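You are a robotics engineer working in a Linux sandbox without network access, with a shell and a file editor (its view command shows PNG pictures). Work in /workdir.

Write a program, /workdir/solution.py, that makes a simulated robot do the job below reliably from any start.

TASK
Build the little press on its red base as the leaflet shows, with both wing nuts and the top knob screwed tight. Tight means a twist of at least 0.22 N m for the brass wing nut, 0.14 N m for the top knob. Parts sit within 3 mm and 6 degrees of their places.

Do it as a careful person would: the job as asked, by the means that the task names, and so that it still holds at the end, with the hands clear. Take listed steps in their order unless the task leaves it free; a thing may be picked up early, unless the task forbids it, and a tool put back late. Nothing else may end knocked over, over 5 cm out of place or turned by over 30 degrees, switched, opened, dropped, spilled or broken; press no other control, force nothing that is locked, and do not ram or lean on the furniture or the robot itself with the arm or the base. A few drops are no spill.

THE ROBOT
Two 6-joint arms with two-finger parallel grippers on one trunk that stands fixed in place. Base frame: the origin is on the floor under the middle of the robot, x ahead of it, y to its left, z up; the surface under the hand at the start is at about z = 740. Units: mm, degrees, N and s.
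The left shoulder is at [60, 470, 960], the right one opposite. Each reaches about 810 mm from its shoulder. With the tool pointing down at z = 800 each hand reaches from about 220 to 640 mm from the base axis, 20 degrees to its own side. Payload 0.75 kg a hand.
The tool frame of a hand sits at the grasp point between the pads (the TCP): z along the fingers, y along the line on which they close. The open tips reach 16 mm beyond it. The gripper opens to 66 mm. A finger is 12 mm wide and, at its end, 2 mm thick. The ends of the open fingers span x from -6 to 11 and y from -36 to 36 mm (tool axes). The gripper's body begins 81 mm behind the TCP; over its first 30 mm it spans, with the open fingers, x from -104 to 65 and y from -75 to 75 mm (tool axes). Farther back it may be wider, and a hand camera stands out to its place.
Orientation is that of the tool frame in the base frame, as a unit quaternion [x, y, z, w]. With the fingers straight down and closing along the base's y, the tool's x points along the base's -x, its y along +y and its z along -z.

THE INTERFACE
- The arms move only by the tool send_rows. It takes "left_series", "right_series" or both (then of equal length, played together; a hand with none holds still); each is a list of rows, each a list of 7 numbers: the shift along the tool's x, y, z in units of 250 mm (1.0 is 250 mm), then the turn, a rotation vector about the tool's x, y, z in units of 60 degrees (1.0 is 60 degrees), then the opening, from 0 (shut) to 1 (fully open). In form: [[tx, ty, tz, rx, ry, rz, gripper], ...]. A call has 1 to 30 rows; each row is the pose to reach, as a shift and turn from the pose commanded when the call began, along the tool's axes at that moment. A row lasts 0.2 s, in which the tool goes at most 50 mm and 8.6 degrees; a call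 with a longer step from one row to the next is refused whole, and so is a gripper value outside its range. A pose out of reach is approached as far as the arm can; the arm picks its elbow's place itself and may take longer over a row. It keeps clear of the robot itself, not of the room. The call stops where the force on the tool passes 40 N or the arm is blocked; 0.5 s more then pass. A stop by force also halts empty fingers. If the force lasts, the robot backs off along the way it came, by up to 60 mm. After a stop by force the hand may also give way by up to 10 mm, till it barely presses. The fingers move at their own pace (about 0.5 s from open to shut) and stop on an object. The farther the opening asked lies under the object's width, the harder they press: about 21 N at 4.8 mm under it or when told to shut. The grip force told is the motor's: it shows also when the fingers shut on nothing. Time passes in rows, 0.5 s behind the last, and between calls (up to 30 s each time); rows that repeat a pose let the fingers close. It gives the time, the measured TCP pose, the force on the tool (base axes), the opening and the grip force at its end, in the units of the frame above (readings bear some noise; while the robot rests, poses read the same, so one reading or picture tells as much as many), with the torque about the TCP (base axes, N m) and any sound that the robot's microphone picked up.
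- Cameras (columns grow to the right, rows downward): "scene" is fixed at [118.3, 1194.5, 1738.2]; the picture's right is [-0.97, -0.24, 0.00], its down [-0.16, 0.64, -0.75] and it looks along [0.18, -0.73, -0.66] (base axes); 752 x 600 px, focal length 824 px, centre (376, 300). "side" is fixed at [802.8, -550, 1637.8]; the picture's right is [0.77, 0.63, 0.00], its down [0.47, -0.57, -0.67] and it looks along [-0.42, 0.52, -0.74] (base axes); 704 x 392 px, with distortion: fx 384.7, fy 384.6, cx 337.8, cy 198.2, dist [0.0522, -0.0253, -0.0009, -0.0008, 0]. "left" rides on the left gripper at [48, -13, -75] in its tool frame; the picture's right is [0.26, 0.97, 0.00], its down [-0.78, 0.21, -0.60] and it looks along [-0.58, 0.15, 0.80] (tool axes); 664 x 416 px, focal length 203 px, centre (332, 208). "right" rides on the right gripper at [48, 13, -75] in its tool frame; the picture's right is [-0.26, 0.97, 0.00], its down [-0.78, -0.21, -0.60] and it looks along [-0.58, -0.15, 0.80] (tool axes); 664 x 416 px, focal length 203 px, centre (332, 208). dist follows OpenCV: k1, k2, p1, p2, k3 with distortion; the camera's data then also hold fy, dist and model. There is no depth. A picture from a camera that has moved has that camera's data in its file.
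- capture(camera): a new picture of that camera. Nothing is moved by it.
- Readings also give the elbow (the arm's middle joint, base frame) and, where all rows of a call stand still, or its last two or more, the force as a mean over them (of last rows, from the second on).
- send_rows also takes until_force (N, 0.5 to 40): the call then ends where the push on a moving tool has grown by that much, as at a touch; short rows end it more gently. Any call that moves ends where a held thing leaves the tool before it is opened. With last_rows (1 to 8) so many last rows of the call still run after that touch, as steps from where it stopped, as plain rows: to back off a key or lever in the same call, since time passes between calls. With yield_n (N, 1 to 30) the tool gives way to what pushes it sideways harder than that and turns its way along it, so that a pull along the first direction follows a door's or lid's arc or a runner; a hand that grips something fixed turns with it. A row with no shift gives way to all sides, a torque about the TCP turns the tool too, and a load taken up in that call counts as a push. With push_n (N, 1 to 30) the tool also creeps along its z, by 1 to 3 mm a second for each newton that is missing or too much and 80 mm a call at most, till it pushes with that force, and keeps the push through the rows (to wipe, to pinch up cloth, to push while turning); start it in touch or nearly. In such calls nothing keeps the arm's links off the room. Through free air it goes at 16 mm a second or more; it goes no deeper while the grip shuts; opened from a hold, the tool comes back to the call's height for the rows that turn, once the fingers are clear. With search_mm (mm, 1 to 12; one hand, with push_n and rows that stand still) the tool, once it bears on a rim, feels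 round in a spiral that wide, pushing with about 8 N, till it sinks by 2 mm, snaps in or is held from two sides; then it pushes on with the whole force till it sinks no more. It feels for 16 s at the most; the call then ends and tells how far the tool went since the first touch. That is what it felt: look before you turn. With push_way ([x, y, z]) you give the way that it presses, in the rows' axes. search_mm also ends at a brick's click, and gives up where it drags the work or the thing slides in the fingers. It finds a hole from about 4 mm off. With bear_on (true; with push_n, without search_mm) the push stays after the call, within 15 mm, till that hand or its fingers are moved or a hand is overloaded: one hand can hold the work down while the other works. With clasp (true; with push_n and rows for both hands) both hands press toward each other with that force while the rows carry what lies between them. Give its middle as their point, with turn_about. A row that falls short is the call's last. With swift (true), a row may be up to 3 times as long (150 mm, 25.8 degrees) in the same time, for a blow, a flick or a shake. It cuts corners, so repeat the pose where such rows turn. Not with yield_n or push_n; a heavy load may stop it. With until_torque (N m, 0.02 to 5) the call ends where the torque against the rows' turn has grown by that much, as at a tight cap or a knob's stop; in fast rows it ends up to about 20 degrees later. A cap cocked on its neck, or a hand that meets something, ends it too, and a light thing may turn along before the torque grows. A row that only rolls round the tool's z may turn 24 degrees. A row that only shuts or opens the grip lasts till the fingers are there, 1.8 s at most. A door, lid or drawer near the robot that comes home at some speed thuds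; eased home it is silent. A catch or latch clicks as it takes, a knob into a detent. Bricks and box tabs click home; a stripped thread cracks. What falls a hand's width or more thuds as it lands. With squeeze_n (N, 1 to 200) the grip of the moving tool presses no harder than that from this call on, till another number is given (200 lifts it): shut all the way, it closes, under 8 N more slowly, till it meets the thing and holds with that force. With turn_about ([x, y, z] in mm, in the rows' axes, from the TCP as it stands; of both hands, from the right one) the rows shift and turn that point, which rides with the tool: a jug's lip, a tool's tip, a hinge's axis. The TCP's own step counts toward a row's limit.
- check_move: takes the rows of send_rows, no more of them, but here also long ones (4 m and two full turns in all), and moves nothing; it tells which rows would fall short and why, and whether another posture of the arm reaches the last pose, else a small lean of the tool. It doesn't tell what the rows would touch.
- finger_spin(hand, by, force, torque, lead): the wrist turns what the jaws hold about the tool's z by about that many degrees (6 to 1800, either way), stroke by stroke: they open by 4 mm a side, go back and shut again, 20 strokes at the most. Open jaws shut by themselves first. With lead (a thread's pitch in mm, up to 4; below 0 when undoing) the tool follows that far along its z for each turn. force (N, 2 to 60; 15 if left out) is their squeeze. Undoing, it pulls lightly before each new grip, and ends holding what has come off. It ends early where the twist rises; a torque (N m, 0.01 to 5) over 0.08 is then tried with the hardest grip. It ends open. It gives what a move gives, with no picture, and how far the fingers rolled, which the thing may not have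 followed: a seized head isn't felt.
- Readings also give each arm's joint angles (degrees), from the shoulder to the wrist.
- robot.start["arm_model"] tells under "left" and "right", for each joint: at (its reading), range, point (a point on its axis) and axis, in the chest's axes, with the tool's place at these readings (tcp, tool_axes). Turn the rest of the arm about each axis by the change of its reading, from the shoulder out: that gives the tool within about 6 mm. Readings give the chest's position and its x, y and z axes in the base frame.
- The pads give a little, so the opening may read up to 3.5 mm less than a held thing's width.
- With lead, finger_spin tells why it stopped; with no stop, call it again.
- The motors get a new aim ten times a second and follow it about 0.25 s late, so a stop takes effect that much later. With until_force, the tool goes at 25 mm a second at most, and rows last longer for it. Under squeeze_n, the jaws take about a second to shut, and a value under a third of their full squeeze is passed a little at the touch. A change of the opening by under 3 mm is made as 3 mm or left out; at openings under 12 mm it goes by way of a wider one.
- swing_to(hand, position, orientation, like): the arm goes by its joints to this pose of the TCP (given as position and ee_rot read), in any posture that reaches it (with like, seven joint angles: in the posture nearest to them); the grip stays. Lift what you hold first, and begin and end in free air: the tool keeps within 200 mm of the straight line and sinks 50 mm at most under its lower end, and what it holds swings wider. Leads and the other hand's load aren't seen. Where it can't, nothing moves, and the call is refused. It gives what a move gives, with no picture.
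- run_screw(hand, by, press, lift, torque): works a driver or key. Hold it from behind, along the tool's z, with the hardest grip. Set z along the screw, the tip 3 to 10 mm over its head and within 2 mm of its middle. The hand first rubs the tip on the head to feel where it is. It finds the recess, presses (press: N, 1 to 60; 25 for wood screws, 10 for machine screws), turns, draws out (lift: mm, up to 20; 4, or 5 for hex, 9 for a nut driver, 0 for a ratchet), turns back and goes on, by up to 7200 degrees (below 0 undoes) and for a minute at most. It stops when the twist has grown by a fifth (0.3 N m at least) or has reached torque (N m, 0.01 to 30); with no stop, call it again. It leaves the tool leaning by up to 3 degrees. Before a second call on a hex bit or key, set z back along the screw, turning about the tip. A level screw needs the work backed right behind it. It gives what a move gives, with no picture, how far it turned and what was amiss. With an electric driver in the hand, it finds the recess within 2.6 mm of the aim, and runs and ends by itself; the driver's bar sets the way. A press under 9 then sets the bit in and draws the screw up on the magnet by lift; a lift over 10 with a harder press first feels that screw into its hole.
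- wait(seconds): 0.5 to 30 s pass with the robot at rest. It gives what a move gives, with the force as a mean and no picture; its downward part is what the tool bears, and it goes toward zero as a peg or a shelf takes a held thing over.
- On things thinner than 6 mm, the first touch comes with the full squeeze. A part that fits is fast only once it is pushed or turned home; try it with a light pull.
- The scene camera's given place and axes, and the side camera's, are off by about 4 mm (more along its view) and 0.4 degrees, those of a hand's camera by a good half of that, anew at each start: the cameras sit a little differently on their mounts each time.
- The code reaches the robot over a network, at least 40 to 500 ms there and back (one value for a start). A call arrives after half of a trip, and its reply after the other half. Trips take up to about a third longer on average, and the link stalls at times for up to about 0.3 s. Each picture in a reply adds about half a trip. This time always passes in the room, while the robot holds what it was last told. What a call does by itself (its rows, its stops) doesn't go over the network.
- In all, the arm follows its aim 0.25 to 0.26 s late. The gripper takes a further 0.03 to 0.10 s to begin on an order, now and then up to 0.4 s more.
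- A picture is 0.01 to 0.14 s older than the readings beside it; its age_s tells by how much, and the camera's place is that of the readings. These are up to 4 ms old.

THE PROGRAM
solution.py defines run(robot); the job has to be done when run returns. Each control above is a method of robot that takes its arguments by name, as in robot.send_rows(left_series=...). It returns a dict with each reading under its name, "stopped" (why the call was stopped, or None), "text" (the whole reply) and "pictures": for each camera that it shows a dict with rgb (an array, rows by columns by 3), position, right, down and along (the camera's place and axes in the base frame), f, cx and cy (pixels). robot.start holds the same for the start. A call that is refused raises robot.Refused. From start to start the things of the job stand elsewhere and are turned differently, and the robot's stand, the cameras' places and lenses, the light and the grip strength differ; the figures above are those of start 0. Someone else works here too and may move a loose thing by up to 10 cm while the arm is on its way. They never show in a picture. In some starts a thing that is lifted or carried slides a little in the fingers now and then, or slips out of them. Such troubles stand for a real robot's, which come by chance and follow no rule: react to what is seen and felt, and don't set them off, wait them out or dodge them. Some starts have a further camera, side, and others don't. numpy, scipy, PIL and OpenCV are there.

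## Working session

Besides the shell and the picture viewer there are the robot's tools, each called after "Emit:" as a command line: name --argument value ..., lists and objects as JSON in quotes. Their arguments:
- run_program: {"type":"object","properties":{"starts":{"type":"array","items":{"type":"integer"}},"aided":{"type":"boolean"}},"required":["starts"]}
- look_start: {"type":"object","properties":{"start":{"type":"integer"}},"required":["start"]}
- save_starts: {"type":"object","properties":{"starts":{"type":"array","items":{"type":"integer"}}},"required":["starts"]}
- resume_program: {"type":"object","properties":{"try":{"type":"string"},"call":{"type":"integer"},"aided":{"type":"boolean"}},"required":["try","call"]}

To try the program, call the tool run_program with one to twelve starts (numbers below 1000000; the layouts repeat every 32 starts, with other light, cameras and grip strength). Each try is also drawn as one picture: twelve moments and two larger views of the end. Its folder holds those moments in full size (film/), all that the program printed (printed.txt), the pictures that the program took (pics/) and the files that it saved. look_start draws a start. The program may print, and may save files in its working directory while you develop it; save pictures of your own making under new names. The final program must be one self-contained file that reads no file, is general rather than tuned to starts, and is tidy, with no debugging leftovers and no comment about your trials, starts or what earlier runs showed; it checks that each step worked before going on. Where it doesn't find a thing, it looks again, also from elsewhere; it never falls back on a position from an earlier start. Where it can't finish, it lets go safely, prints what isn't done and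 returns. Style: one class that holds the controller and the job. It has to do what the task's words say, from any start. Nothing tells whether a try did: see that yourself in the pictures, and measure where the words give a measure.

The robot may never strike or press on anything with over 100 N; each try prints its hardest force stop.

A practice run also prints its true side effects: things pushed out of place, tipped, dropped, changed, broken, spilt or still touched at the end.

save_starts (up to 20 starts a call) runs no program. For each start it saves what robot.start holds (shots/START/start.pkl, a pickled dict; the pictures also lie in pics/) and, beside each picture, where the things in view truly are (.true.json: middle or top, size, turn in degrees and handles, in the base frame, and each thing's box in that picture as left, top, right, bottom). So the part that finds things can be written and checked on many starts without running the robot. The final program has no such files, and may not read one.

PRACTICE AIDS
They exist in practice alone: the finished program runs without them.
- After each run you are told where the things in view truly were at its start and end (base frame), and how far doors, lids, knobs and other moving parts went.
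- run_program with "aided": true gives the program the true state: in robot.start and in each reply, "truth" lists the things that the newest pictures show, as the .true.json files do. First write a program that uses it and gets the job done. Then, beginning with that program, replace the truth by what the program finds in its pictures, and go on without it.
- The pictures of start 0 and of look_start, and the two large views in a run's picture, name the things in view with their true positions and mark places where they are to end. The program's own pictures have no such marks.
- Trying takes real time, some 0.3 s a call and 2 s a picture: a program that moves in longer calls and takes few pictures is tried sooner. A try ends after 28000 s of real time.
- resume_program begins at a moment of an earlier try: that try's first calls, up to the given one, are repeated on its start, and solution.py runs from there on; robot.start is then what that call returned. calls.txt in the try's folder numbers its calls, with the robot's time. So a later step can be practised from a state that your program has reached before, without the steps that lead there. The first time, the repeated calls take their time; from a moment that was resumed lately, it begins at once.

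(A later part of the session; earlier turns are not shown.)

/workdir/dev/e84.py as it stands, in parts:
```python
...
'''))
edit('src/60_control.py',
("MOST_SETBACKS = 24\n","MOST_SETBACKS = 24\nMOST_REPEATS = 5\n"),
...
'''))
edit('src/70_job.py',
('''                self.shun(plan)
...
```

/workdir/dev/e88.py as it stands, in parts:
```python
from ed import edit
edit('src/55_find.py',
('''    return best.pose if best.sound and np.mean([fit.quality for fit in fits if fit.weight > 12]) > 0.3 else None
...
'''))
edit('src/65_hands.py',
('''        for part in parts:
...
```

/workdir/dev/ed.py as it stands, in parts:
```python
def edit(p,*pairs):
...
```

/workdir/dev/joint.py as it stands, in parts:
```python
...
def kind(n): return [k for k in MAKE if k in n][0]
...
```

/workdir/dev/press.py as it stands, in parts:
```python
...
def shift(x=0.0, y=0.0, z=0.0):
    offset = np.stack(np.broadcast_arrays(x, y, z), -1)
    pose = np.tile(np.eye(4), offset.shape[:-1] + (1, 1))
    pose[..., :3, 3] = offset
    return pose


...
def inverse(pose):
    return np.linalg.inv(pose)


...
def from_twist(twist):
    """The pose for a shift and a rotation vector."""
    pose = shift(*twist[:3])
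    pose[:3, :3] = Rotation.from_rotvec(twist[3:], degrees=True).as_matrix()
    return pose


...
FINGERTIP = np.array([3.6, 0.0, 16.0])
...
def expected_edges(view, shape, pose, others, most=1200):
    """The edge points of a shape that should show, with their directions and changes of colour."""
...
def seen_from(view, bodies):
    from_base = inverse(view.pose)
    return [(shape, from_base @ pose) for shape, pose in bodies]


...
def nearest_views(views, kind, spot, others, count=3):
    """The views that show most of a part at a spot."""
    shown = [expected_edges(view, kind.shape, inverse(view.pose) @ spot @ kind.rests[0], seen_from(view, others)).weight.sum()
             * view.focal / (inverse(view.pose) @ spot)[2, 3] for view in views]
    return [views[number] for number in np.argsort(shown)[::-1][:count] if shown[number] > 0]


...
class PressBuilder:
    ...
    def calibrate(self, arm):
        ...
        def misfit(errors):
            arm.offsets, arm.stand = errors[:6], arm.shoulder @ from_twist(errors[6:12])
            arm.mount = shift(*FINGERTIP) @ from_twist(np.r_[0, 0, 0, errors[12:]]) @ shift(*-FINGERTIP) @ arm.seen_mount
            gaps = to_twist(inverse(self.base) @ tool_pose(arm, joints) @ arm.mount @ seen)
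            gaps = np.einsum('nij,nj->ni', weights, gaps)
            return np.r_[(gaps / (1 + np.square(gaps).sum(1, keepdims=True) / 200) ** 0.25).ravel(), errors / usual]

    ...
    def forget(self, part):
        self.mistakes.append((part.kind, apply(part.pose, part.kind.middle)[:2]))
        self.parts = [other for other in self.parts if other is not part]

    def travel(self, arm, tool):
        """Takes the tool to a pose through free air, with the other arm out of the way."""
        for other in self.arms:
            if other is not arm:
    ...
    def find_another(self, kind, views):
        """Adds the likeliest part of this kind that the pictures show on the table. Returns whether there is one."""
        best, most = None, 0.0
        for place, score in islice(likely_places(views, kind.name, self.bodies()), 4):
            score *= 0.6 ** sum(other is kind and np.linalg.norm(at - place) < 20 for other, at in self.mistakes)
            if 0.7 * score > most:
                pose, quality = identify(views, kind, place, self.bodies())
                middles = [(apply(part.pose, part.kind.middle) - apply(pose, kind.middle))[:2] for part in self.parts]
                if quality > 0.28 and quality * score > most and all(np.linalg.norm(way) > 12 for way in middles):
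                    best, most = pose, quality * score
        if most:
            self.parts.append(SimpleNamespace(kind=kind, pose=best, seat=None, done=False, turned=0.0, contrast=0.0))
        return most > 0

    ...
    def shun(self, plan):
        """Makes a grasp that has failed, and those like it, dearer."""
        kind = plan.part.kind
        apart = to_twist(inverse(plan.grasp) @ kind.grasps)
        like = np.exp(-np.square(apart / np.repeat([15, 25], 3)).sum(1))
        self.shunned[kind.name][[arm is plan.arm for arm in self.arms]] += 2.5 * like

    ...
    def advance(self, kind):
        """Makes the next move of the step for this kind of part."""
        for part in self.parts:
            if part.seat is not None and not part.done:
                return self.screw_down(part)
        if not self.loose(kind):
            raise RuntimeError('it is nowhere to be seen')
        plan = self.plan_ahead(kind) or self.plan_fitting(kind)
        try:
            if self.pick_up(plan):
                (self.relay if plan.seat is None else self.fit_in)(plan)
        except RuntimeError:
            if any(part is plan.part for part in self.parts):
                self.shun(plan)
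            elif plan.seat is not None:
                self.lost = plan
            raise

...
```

View /workdir/view/a.png

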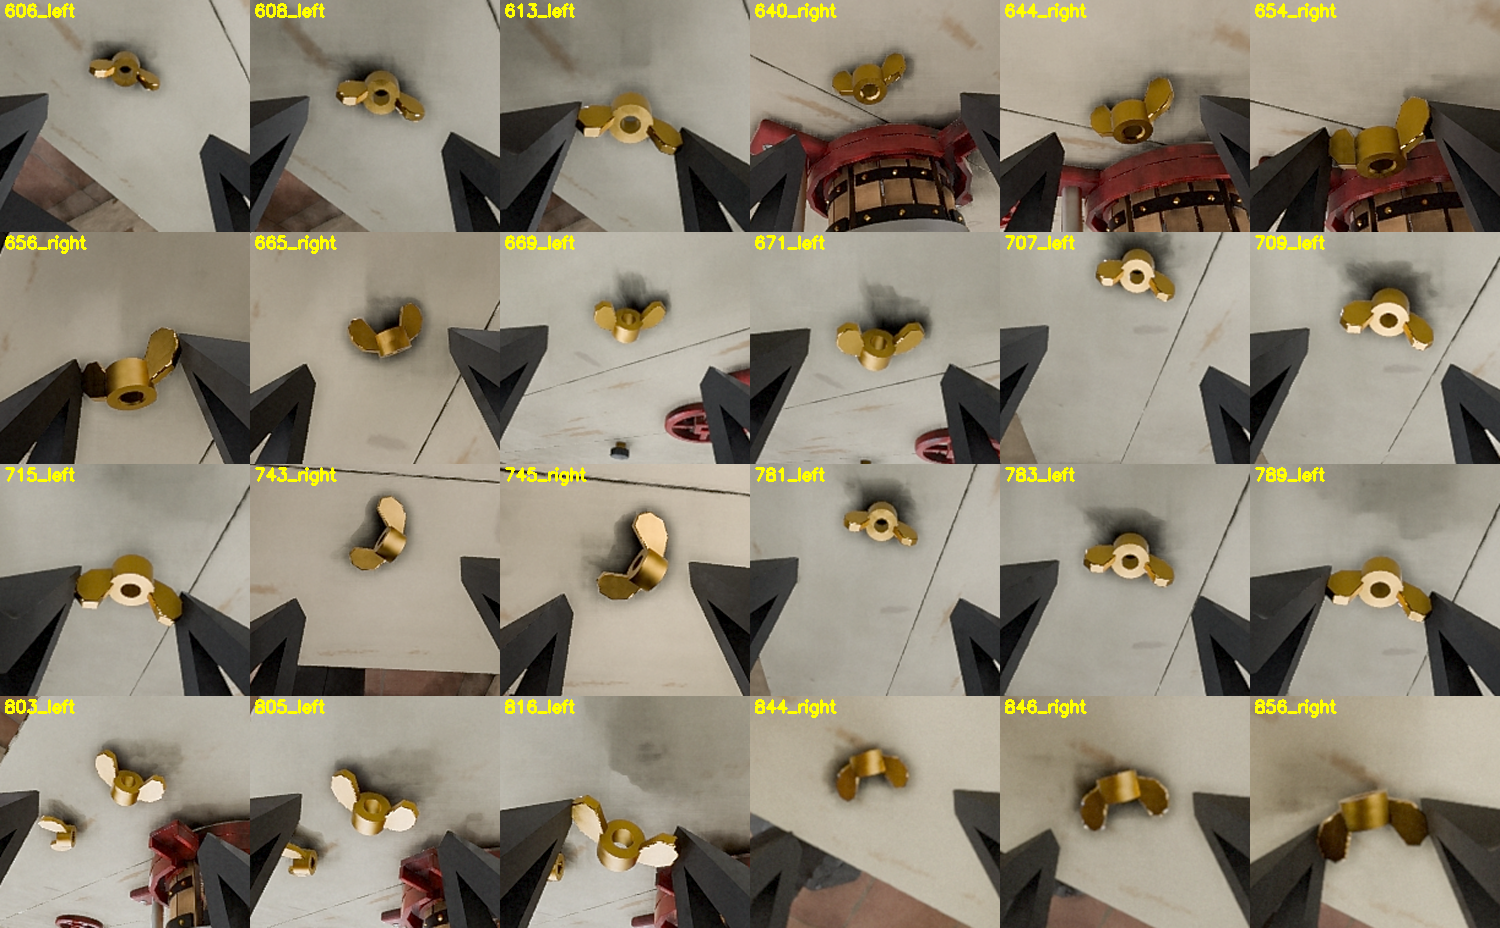

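```bash
cd /workdir/dev; python - <<'E'
from ed import edit
edit('src/65_hands.py',
("""        self.parts = [other for other in self.parts if other is not part]
""","""        self.parts = [other for other in self.parts if other is not part]

    def times_mistaken(self, kind, place):
        return sum(other is kind and np.linalg.norm(at - place) < 20 for other, at in self.mistakes)
"""),
("""            score *= 0.6 ** sum(other is kind and np.linalg.norm(at - place) < 20 for other, at in self.mistakes)
""","""            score *= 0.6 ** self.times_mistaken(kind, place)
"""))
edit('src/70_job.py',
("""            if any(part is plan.part for part in self.parts):
                self.shun(plan)
            elif plan.seat is not None:
                self.lost = plan
""","""            known = any(part is plan.part for part in self.parts)
            if known or self.times_mistaken(*self.mistakes[-1]) > 1:
                self.shun(plan)
            if not known and plan.seat is not None:
                self.lost = plan
"""))
edit('src/55_find.py',
("""    shown = [expected_edges(view, kind.shape, inverse(view.pose) @ spot @ kind.rests[0], seen_from(view, others)).weight.sum()
             * view.focal / (inverse(view.pose) @ spot)[2, 3] for view in views]
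""","""    shown = []
    for view in views:
        seen = inverse(view.pose) @ spot
        edges = expected_edges(view, kind.shape, seen @ kind.rests[0], seen_from(view, others))
        shown.append(edges.weight.sum() * view.focal / seen[2, 3])
"""))
edit('src/60_control.py',
("""            arm.mount = shift(*FINGERTIP) @ from_twist(np.r_[0, 0, 0, errors[12:]]) @ shift(*-FINGERTIP) @ arm.seen_mount
""","""            camera_turn = from_twist(np.r_[0, 0, 0, errors[12:]])
            arm.mount = shift(*FINGERTIP) @ camera_turn @ shift(*-FINGERTIP) @ arm.seen_mount
"""))
E
./build.sh; diff v3_press.py press.py; grep -n "self.parts = \|self.parts.remove\|self.parts.pop" press.py; (time python mock.py 1 hoop beam nut wheel knob) 2>&1 | tail -8; tail -3 ../runs/mock_start1/log.txt
```

```text
1107,1108c1107,1111
<     shown = [expected_edges(view, kind.shape, inverse(view.pose) @ spot @ kind.rests[0], seen_from(view, others)).weight.sum()
<              * view.focal / (inverse(view.pose) @ spot)[2, 3] for view in views]
---
>     shown = []
>     for view in views:
>         seen = inverse(view.pose) @ spot
>         edges = expected_edges(view, kind.shape, seen @ kind.rests[0], seen_from(view, others))
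>         shown.append(edges.weight.sum() * view.focal / seen[2, 3])
1173c1176,1177
<             arm.mount = shift(*FINGERTIP) @ from_twist(np.r_[0, 0, 0, errors[12:]]) @ shift(*-FINGERTIP) @ arm.seen_mount
---
>             camera_turn = from_twist(np.r_[0, 0, 0, errors[12:]])
>             arm.mount = shift(*FINGERTIP) @ camera_turn @ shift(*-FINGERTIP) @ arm.seen_mount
1290a1295,1297
>     def times_mistaken(self, kind, place):
>         return sum(other is kind and np.linalg.norm(at - place) < 20 for other, at in self.mistakes)
> 
1476c1483
<             score *= 0.6 ** sum(other is kind and np.linalg.norm(at - place) < 20 for other, at in self.mistakes)
---
>             score *= 0.6 ** self.times_mistaken(kind, place)
2042c2049,2050
<             if any(part is plan.part for part in self.parts):
---
>             known = any(part is plan.part for part in self.parts)
>             if known or self.times_mistaken(*self.mistakes[-1]) > 1:
2044c2052
<             elif plan.seat is not None:
---
>             if not known and plan.seat is not None:
1293:        self.parts = [other for other in self.parts if other is not part]
1463:                self.parts = [part for part in self.parts if part.seat is not None or self.is_there(part, views)]
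The press is built.

real	1m12.520s
user	1m11.350s
sys	0m1.133s
242 381s  > withdraw 
244 387s  END undone []
244 387s  cpu 72 s, 322 MB
```

```bash
cd /workdir/dev; cp press.py v4_press.py; cp press.py ../solution.py
```

```text
(no output)
```

Emit:
run_program --starts '[167,172,173,174,176,177,178,179,182,187]'

```text
start 167: the program ran to its end; ended at 1351 s after 936 calls; force stops 1, the hardest at 40 N; side effects: none; picture: runs/037_start167/film.png
truly, at the start (base frame, mm): drain plate middle [619.0, 96.0, 753.0], turned -164.0 degrees; stave panel middle [324.0, 5.0, 780.0], turned 124.0 degrees; stave panel middle [591.0, 209.0, 780.0], turned 92.0 degrees; stave panel middle [465.0, 353.0, 780.0], turned 172.0 degrees; stave panel middle [473.0, 134.0, 780.0], turned 38.0 degrees; stave panel middle [406.0, 233.0, 780.0], turned 108.0 degrees; press hoop middle [341.0, -213.0, 748.0], turned 93.0 degrees; press beam middle [599.0, -331.0, 797.0], turned 14.0 degrees; hand wheel middle [632.0, -37.0, 746.0], turned 129.0 degrees; brass wing nut middle [315.0, 104.0, 749.0], turned 152.0 degrees; brass wing nut middle [586.0, -180.0, 749.0], turned 140.0 degrees; top knob middle [654.0, -200.0, 751.0], turned 72.0 degrees
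truly, at the end (base frame, mm): drain plate middle [460.0, 0.0, 767.0], turned -160.0 degrees; stave panel middle [422.0, -29.0, 794.0], turned -145.0 degrees; stave panel middle [508.0, -1.0, 794.0], turned 0.0 degrees; stave panel middle [476.0, -46.0, 794.0], turned -71.0 degrees; stave panel middle [422.0, 28.0, 794.0], turned 144.0 degrees; stave panel middle [475.0, 45.0, 794.0], turned 72.0 degrees; press hoop middle [460.0, -1.0, 820.0], turned 155.0 degrees; press beam middle [461.0, 0.0, 871.0], turned 90.0 degrees; hand wheel middle [460.0, -1.0, 916.0], turned 179.0 degrees; brass wing nut middle [460.0, 88.0, 897.0], turned 40.0 degrees; brass wing nut middle [460.0, -88.0, 897.0], turned 130.0 degrees; top knob middle [461.0, 0.0, 933.0], turned 121.0 degrees
The press is built.

start 172: the program ran to its end; ended at 1173 s after 707 calls; force stops 0; side effects: none; picture: runs/037_start172/film.png
truly, at the start (base frame, mm): drain plate middle [467.0, 395.0, 753.0], turned -115.0 degrees; stave panel middle [322.0, 551.0, 780.0], turned -107.0 degrees; stave panel middle [363.0, 371.0, 780.0], turned 86.0 degrees; stave panel middle [328.0, 162.0, 780.0], turned 50.0 degrees; stave panel middle [532.0, 43.0, 780.0], turned 99.0 degrees; stave panel middle [530.0, 250.0, 780.0], turned -130.0 degrees; press hoop middle [387.0, -198.0, 748.0], turned -84.0 degrees; press beam middle [646.0, -242.0, 797.0], turned -144.0 degrees; hand wheel middle [376.0, -415.0, 746.0], turned 113.0 degrees; brass wing nut middle [387.0, -312.0, 749.0], turned -38.0 degrees; brass wing nut middle [616.0, 37.0, 749.0], turned 27.0 degrees; top knob middle [364.0, -8.0, 751.0], turned -47.0 degrees
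truly, at the end (base frame, mm): drain plate middle [460.0, 99.0, 767.0], turned -163.0 degrees; stave panel middle [421.0, 72.0, 794.0], turned -144.0 degrees; stave panel middle [508.0, 99.0, 794.0], turned 0.0 degrees; stave panel middle [422.0, 129.0, 794.0], turned 144.0 degrees; stave panel middle [476.0, 145.0, 794.0], turned 72.0 degrees; stave panel middle [476.0, 54.0, 794.0], turned -72.0 degrees; press hoop middle [460.0, 100.0, 820.0], turned 16.0 degrees; press beam middle [460.0, 101.0, 871.0], turned -90.0 degrees; hand wheel middle [376.0, -415.0, 746.0], turned 113.0 degrees; brass wing nut middle [460.0, 12.0, 897.0], turned 122.0 degrees; brass wing nut middle [649.0, 20.0, 749.0], turned -111.0 degrees; top knob middle [364.0, -8.0, 751.0], turned -47.0 degrees
plate: the grip missed
nut: no grasp can be found for it
nut: no grasp can be found for it
nut: no grasp can be found for it
nut: no grasp can be found for it
nut: no grasp can be found for it
nut: no grasp can be found for it
nut: no grasp can be found for it
Not done: nut, wheel, knob

start 173: the program ran to its end; ended at 1734 s after 1088 calls; force stops 0; side effects: none; picture: runs/037_start173/film.png
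truly, at the start (base frame, mm): drain plate middle [405.0, 205.0, 753.0], turned 93.0 degrees; stave panel middle [547.0, 253.0, 780.0], turned -125.0 degrees; stave panel middle [305.0, 273.0, 780.0], turned 53.0 degrees; stave panel middle [364.0, 95.0, 780.0], turned -149.0 degrees; stave panel middle [409.0, 386.0, 780.0], turned 112.0 degrees; stave panel middle [546.0, 115.0, 780.0], turned 18.0 degrees; press hoop middle [295.0, -382.0, 748.0], turned 7.0 degrees; press beam middle [513.0, -361.0, 797.0], turned -138.0 degrees; hand wheel middle [322.0, -174.0, 746.0], turned -103.0 degrees; brass wing nut middle [477.0, 96.0, 749.0], turned 105.0 degrees; brass wing nut middle [529.0, 27.0, 749.0], turned -7.0 degrees; top knob middle [559.0, -65.0, 751.0], turned -45.0 degrees
truly, at the end (base frame, mm): drain plate middle [410.0, 0.0, 767.0], turned 78.0 degrees; stave panel middle [372.0, -29.0, 794.0], turned -144.0 degrees; stave panel middle [372.0, 29.0, 794.0], turned 144.0 degrees; stave panel middle [426.0, -45.0, 794.0], turned -71.0 degrees; stave panel middle [425.0, 45.0, 794.0], turned 71.0 degrees; stave panel middle [458.0, 0.0, 794.0], turned 1.0 degrees; press hoop middle [409.0, 0.0, 820.0], turned 28.0 degrees; press beam middle [410.0, 1.0, 871.0], turned -90.0 degrees; hand wheel middle [410.0, 0.0, 916.0], turned -90.0 degrees; brass wing nut middle [410.0, 88.0, 897.0], turned 37.0 degrees; brass wing nut middle [410.0, -88.0, 897.0], turned 129.0 degrees; top knob middle [410.0, 1.0, 933.0], turned -2.0 degrees
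stave: it slipped out of the fingers
stave: the grip missed
nut: the arm was stopped on its way
The press is built.

start 174: the program ran to its end; ended at 1887 s after 1165 calls; force stops 0; side effects: none; picture: runs/037_start174/film.png
truly, at the start (base frame, mm): drain plate middle [688.0, 270.0, 753.0], turned -48.0 degrees; stave panel middle [473.0, 270.0, 780.0], turned -78.0 degrees; stave panel middle [370.0, 359.0, 780.0], turned -11.0 degrees; stave panel middle [468.0, 203.0, 780.0], turned -75.0 degrees; stave panel middle [425.0, 475.0, 780.0], turned -160.0 degrees; stave panel middle [636.0, 129.0, 780.0], turned -29.0 degrees; press hoop middle [390.0, -281.0, 748.0], turned 163.0 degrees; press beam middle [628.0, -57.0, 797.0], turned -158.0 degrees; hand wheel middle [581.0, -320.0, 746.0], turned 65.0 degrees; brass wing nut middle [443.0, 122.0, 749.0], turned -90.0 degrees; brass wing nut middle [380.0, 7.0, 749.0], turned -88.0 degrees; top knob middle [401.0, -79.0, 751.0], turned 55.0 degrees
truly, at the end (base frame, mm): drain plate middle [511.0, -1.0, 767.0], turned -18.0 degrees; stave panel middle [471.0, -28.0, 794.0], turned -145.0 degrees; stave panel middle [524.0, 45.0, 794.0], turned 73.0 degrees; stave panel middle [526.0, -46.0, 794.0], turned -71.0 degrees; stave panel middle [558.0, 0.0, 794.0], turned 0.0 degrees; stave panel middle [472.0, 28.0, 794.0], turned 145.0 degrees; press hoop middle [510.0, 0.0, 820.0], turned -118.0 degrees; press beam middle [511.0, 0.0, 871.0], turned -90.0 degrees; hand wheel middle [511.0, 0.0, 916.0], turned -175.0 degrees; brass wing nut middle [510.0, 88.0, 897.0], turned 43.0 degrees; brass wing nut middle [510.0, -88.0, 897.0], turned -53.0 degrees; top knob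 middle [511.0, 0.0, 934.0], turned -79.0 degrees
stave: it slipped out of the fingers
stave: it is not where it was
stave: it is not where it was
The press is built.

start 176: the program ran to its end; ended at 1747 s after 1120 calls; force stops 1, the hardest at 40 N; side effects: none; picture: runs/037_start176/film.png
truly, at the start (base frame, mm): drain plate middle [629.0, 181.0, 753.0], turned -86.0 degrees; stave panel middle [479.0, 501.0, 780.0], turned -98.0 degrees; stave panel middle [366.0, 400.0, 780.0], turned -34.0 degrees; stave panel middle [346.0, 161.0, 780.0], turned -103.0 degrees; stave panel middle [652.0, 496.0, 780.0], turned 121.0 degrees; stave panel middle [701.0, 322.0, 780.0], turned 29.0 degrees; press hoop middle [436.0, -187.0, 748.0], turned 87.0 degrees; press beam middle [774.0, -270.0, 797.0], turned -7.0 degrees; hand wheel middle [584.0, -208.0, 746.0], turned 63.0 degrees; brass wing nut middle [396.0, -460.0, 749.0], turned 3.0 degrees; brass wing nut middle [620.0, -32.0, 749.0], turned -75.0 degrees; top knob middle [530.0, -342.0, 751.0], turned 32.0 degrees; scrap tray middle [520.0, 1000.0, 754.0], turned -90.0 degrees
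truly, at the end (base frame, mm): drain plate middle [510.0, 50.0, 767.0], turned -73.0 degrees; stave panel middle [526.0, 5.0, 794.0], turned -71.0 degrees; stave panel middle [471.0, 22.0, 794.0], turned -143.0 degrees; stave panel middle [558.0, 49.0, 794.0], turned -1.0 degrees; stave panel middle [472.0, 77.0, 794.0], turned 144.0 degrees; stave panel middle [526.0, 95.0, 794.0], turned 72.0 degrees; press hoop middle [510.0, 50.0, 820.0], turned 171.0 degrees; press beam middle [510.0, 49.0, 871.0], turned 90.0 degrees; hand wheel middle [510.0, 49.0, 916.0], turned -2.0 degrees; brass wing nut middle [510.0, -38.0, 897.0], turned 141.0 degrees; brass wing nut middle [510.0, 138.0, 897.0], turned -127.0 degrees; top knob middle [510.0, 49.0, 933.0], turned 18.0 degrees
plate: the grip missed
plate: it is not where it was
nut: the grip missed
The press is built.

start 177: the program ran to its end; ended at 1464 s after 852 calls; force stops 0; side effects: none; picture: runs/037_start177/film.png
truly, at the start (base frame, mm): drain plate middle [577.0, 83.0, 753.0], turned -45.0 degrees; stave panel middle [480.0, 155.0, 780.0], turned 163.0 degrees; stave panel middle [290.0, 179.0, 780.0], turned 16.0 degrees; stave panel middle [363.0, 244.0, 780.0], turned -85.0 degrees; stave panel middle [525.0, 515.0, 780.0], turned 25.0 degrees; stave panel middle [432.0, 245.0, 780.0], turned -19.0 degrees; press hoop middle [309.0, -258.0, 748.0], turned -124.0 degrees; press beam middle [677.0, -305.0, 797.0], turned -172.0 degrees; hand wheel middle [470.0, -176.0, 746.0], turned 103.0 degrees; brass wing nut middle [283.0, -32.0, 749.0], turned 139.0 degrees; brass wing nut middle [480.0, -51.0, 749.0], turned -128.0 degrees; top knob middle [349.0, -377.0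, 751.0], turned -129.0 degrees
truly, at the end (base frame, mm): stave panel middle [372.0, 21.0, 794.0], turned -144.0 degrees; stave panel middle [425.0, 5.0, 794.0], turned -72.0 degrees; stave panel middle [458.0, 49.0, 794.0], turned 0.0 degrees; stave panel middle [426.0, 96.0, 794.0], turned 72.0 degrees; stave panel middle [372.0, 79.0, 794.0], turned 144.0 degrees; press hoop middle [411.0, 50.0, 820.0], turned -40.0 degrees; press beam middle [410.0, 50.0, 871.0], turned -90.0 degrees; hand wheel middle [410.0, 49.0, 916.0], turned 90.0 degrees; brass wing nut middle [410.0, 138.0, 897.0], turned -128.0 degrees; brass wing nut middle [410.0, -38.0, 897.0], turned -144.0 degrees; top knob middle [410.0, 50.0, 933.0], turned -128.0 degrees
plate: it is not where it was
nut: the grip missed
The press is built.

start 178: the program ran to its end; ended at 1401 s after 956 calls; force stops 0; side effects: none; picture: runs/037_start178/film.png
truly, at the start (base frame, mm): drain plate middle [593.0, 386.0, 753.0], turned 52.0 degrees; stave panel middle [603.0, 71.0, 780.0], turned -23.0 degrees; stave panel middle [506.0, 347.0, 780.0], turned -8.0 degrees; stave panel middle [324.0, 310.0, 780.0], turned -106.0 degrees; stave panel middle [622.0, 151.0, 780.0], turned -166.0 degrees; stave panel middle [433.0, 232.0, 780.0], turned -68.0 degrees; press hoop middle [501.0, -350.0, 748.0], turned -111.0 degrees; press beam middle [538.0, -517.0, 797.0], turned -10.0 degrees; hand wheel middle [590.0, -169.0, 746.0], turned 14.0 degrees; brass wing nut middle [347.0, 52.0, 749.0], turned -141.0 degrees; brass wing nut middle [353.0, -65.0, 749.0], turned -6.0 degrees; top knob middle [694.0, -276.0, 751.0], turned 106.0 degrees
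truly, at the end (base frame, mm): drain plate middle [461.0, -1.0, 767.0], turned 144.0 degrees; stave panel middle [422.0, 28.0, 794.0], turned 144.0 degrees; stave panel middle [508.0, -1.0, 794.0], turned 0.0 degrees; stave panel middle [475.0, 45.0, 794.0], turned 73.0 degrees; stave panel middle [421.0, -28.0, 794.0], turned -144.0 degrees; stave panel middle [475.0, -46.0, 794.0], turned -72.0 degrees; press hoop middle [461.0, 0.0, 820.0], turned -32.0 degrees; press beam middle [461.0, 0.0, 871.0], turned -90.0 degrees; hand wheel middle [461.0, 1.0, 916.0], turned 4.0 degrees; brass wing nut middle [460.0, 88.0, 897.0], turned -138.0 degrees; brass wing nut middle [460.0, -88.0, 897.0], turned -48.0 degrees; top knob middle [461.0, 0.0, 933.0], turned 156.0 degrees
The press is built.

start 179: the program ran to its end; ended at 1320 s after 867 calls; force stops 0; side effects: none; picture: runs/037_start179/film.png
truly, at the start (base frame, mm): drain plate middle [542.0, 407.0, 753.0], turned 81.0 degrees; stave panel middle [407.0, 229.0, 780.0], turned -151.0 degrees; stave panel middle [294.0, 142.0, 780.0], turned 123.0 degrees; stave panel middle [428.0, 453.0, 780.0], turned 9.0 degrees; stave panel middle [309.0, 390.0, 780.0], turned -81.0 degrees; stave panel middle [295.0, 286.0, 780.0], turned -91.0 degrees; press hoop middle [344.0, -260.0, 748.0], turned -106.0 degrees; press beam middle [567.0, 73.0, 797.0], turned 99.0 degrees; hand wheel middle [556.0, -447.0, 746.0], turned 60.0 degrees; brass wing nut middle [277.0, 29.0, 749.0], turned 13.0 degrees; brass wing nut middle [457.0, 134.0, 749.0], turned -133.0 degrees; top knob middle [253.0, -111.0, 751.0], turned 141.0 degrees
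truly, at the end (base frame, mm): drain plate middle [411.0, 50.0, 767.0], turned 35.0 degrees; stave panel middle [425.0, 5.0, 794.0], turned -71.0 degrees; stave panel middle [372.0, 79.0, 794.0], turned 144.0 degrees; stave panel middle [426.0, 96.0, 794.0], turned 72.0 degrees; stave panel middle [371.0, 21.0, 794.0], turned -144.0 degrees; stave panel middle [458.0, 50.0, 794.0], turned 0.0 degrees; press hoop middle [410.0, 50.0, 820.0], turned -23.0 degrees; press beam middle [410.0, 49.0, 871.0], turned 90.0 degrees; hand wheel middle [410.0, 50.0, 916.0], turned 90.0 degrees; brass wing nut middle [410.0, -38.0, 897.0], turned 133.0 degrees; brass wing nut middle [410.0, 138.0, 897.0], turned -141.0 degrees; top knob middle [410.0, 49.0, 933.0], turned -111.0 degrees
nut: the grip missed
nut: it slipped out of the fingers
The press is built.

start 182: the program ran to its end; ended at 1356 s after 882 calls; force stops 0; side effects: none; picture: runs/037_start182/film.png
truly, at the start (base frame, mm): drain plate middle [553.0, 270.0, 753.0], turned -172.0 degrees; stave panel middle [388.0, 148.0, 780.0], turned -20.0 degrees; stave panel middle [692.0, 350.0, 780.0], turned -88.0 degrees; stave panel middle [330.0, 388.0, 780.0], turned -159.0 degrees; stave panel middle [471.0, -54.0, 780.0], turned 115.0 degrees; stave panel middle [451.0, 506.0, 780.0], turned -90.0 degrees; press hoop middle [402.0, -380.0, 748.0], turned -15.0 degrees; press beam middle [635.0, 43.0, 797.0], turned 101.0 degrees; hand wheel middle [323.0, 25.0, 746.0], turned -164.0 degrees; brass wing nut middle [410.0, -108.0, 749.0], turned 89.0 degrees; brass wing nut middle [719.0, -213.0, 749.0], turned -62.0 degrees; top knob middle [584.0, -171.0, 751.0], turned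 -111.0 degrees
truly, at the end (base frame, mm): drain plate middle [460.0, 99.0, 768.0], turned 156.0 degrees; stave panel middle [475.0, 55.0, 794.0], turned -72.0 degrees; stave panel middle [475.0, 146.0, 794.0], turned 72.0 degrees; stave panel middle [421.0, 129.0, 794.0], turned 144.0 degrees; stave panel middle [422.0, 72.0, 794.0], turned -144.0 degrees; stave panel middle [508.0, 99.0, 794.0], turned -1.0 degrees; press hoop middle [460.0, 100.0, 820.0], turned 112.0 degrees; press beam middle [459.0, 100.0, 871.0], turned -90.0 degrees; hand wheel middle [460.0, 100.0, 916.0], turned -180.0 degrees; brass wing nut middle [460.0, 12.0, 897.0], turned -144.0 degrees; brass wing nut middle [460.0, 188.0, 897.0], turned 40.0 degrees; top knob middle [459.0, 100.0, 933.0], turned -53.0 degrees
The press is built.

start 187: the program ran to its end; ended at 1563 s after 888 calls; force stops 0; side effects: none; picture: runs/037_start187/film.png
truly, at the start (base frame, mm): drain plate middle [565.0, 5.0, 753.0], turned 165.0 degrees; stave panel middle [540.0, 112.0, 780.0], turned -128.0 degrees; stave panel middle [401.0, 281.0, 780.0], turned 47.0 degrees; stave panel middle [310.0, 213.0, 780.0], turned -135.0 degrees; stave panel middle [281.0, 31.0, 780.0], turned -134.0 degrees; stave panel middle [421.0, 174.0, 780.0], turned 71.0 degrees; press hoop middle [303.0, -277.0, 748.0], turned -35.0 degrees; press beam middle [571.0, -315.0, 797.0], turned -91.0 degrees; hand wheel middle [512.0, -570.0, 746.0], turned 108.0 degrees; brass wing nut middle [448.0, -247.0, 749.0], turned 147.0 degrees; brass wing nut middle [369.0, 90.0, 749.0], turned -143.0 degrees; top knob middle [448.0, -337.0, 751.0], turned 163.0 degrees
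truly, at the end (base frame, mm): drain plate middle [411.0, -50.0, 768.0], turned 119.0 degrees; stave panel middle [372.0, -79.0, 794.0], turned -145.0 degrees; stave panel middle [458.0, -50.0, 794.0], turned 1.0 degrees; stave panel middle [372.0, -22.0, 794.0], turned 144.0 degrees; stave panel middle [425.0, -96.0, 794.0], turned -72.0 degrees; stave panel middle [425.0, -5.0, 794.0], turned 72.0 degrees; press hoop middle [411.0, -51.0, 820.0], turned -30.0 degrees; press beam middle [411.0, -50.0, 871.0], turned -90.0 degrees; hand wheel middle [411.0, -50.0, 916.0], turned -90.0 degrees; brass wing nut middle [410.0, 38.0, 897.0], turned 137.0 degrees; brass wing nut middle [410.0, -138.0, 897.0], turned -54.0 degrees; top knob middle [411.0, -50.0, 933.0], turned -144.0 degrees
beam: it slipped out of the fingers
The press is built.
```

```bash
cd /workdir; ls; ls -d */ | head -50; cmp solution.py dev/v4_press.py && echo same; wc solution.py
```

```text
dev
pics
runs
shots
solution.py
start0
view
dev/
pics/
runs/
shots/
start0/
view/
same
  2112  13217 109048 solution.py
```

```bash
cd /workdir; ls runs | tail -25; ls runs/*037* | head -60
```

```text
034_start47
034_start52
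034_start58
035_start0
036_start128
036_start130
036_start131
036_start133
036_start134
036_start138
036_start148
036_start151
036_start154
036_start159
037_start167
037_start172
037_start173
037_start174
037_start176
037_start177
037_start178
037_start179
037_start182
037_start187
mock_start1
runs/037_start167:
calls.txt
film
film.png
pics
printed.txt
solution.py

runs/037_start172:
calls.txt
film
film.png
pics
printed.txt
solution.py

runs/037_start173:
calls.txt
film
film.png
pics
printed.txt
solution.py

runs/037_start174:
calls.txt
film
film.png
pics
printed.txt
solution.py

runs/037_start176:
calls.txt
film
film.png
pics
printed.txt
solution.py

runs/037_start177:
calls.txt
film
film.png
pics
printed.txt
solution.py

runs/037_start178:
calls.txt
film
film.png
pics
printed.txt
solution.py

runs/037_start179:
calls.txt
film
film.png
```

```bash
cd /workdir; cat runs/037_start172/printed.txt; ls runs/037_start172/film; ls runs/037_start172/pics | wc -l; ls runs/037_start172/pics | tail -40; tail -30 runs/037_start172/calls.txt
```

```text
plate: the grip missed
nut: no grasp can be found for it
nut: no grasp can be found for it
nut: no grasp can be found for it
nut: no grasp can be found for it
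nut: no grasp can be found for it
nut: no grasp can be found for it
nut: no grasp can be found for it
Not done: nut, wheel, knob
00_0s.png
01_39s.png
02_86s.png
03_166s.png
04_242s.png
05_330s.png
06_458s.png
07_629s.png
08_818s.png
09_965s.png
10_1091s.png
11_1173s.png
370
717_left.json
717_left.png
719_left.json
719_left.png
721_left.json
721_left.png
723_left.json
723_left.png
726_right.json
726_right.png
728_right.json
728_right.png
730_right.json
730_right.png
732_right.json
732_right.png
734_scene.json
734_scene.png
735_side.json
735_side.png
737_left.json
737_left.png
739_left.json
739_left.png
741_left.json
741_left.png
743_left.json
743_left.png
746_right.json
746_right.png
748_right.json
748_right.png
750_right.json
750_right.png
752_right.json
752_right.png
754_scene.json
754_scene.png
755_side.json
755_side.png
678 1115.6 s capture
679 1120.6 s send_rows
680 1120.7 s capture
681 1123.6 s send_rows
682 1123.7 s capture
683 1126.2 s send_rows
684 1126.3 s capture
685 1131.1 s send_rows
686 1131.2 s capture
687 1131.4 s capture
688 1138.6 s send_rows
689 1138.7 s capture
690 1143.8 s send_rows
691 1143.9 s capture
692 1146.8 s send_rows
693 1146.9 s capture
694 1149.3 s send_rows
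695 1149.4 s capture
696 1154.3 s send_rows
697 1157.3 s send_rows
698 1157.5 s capture
699 1162.5 s send_rows
700 1162.6 s capture
701 1165.5 s send_rows
702 1165.6 s capture
703 1168.1 s send_rows
704 1168.2 s capture
705 1173.0 s send_rows
706 1173.2 s capture
707 1173.3 s capture
```

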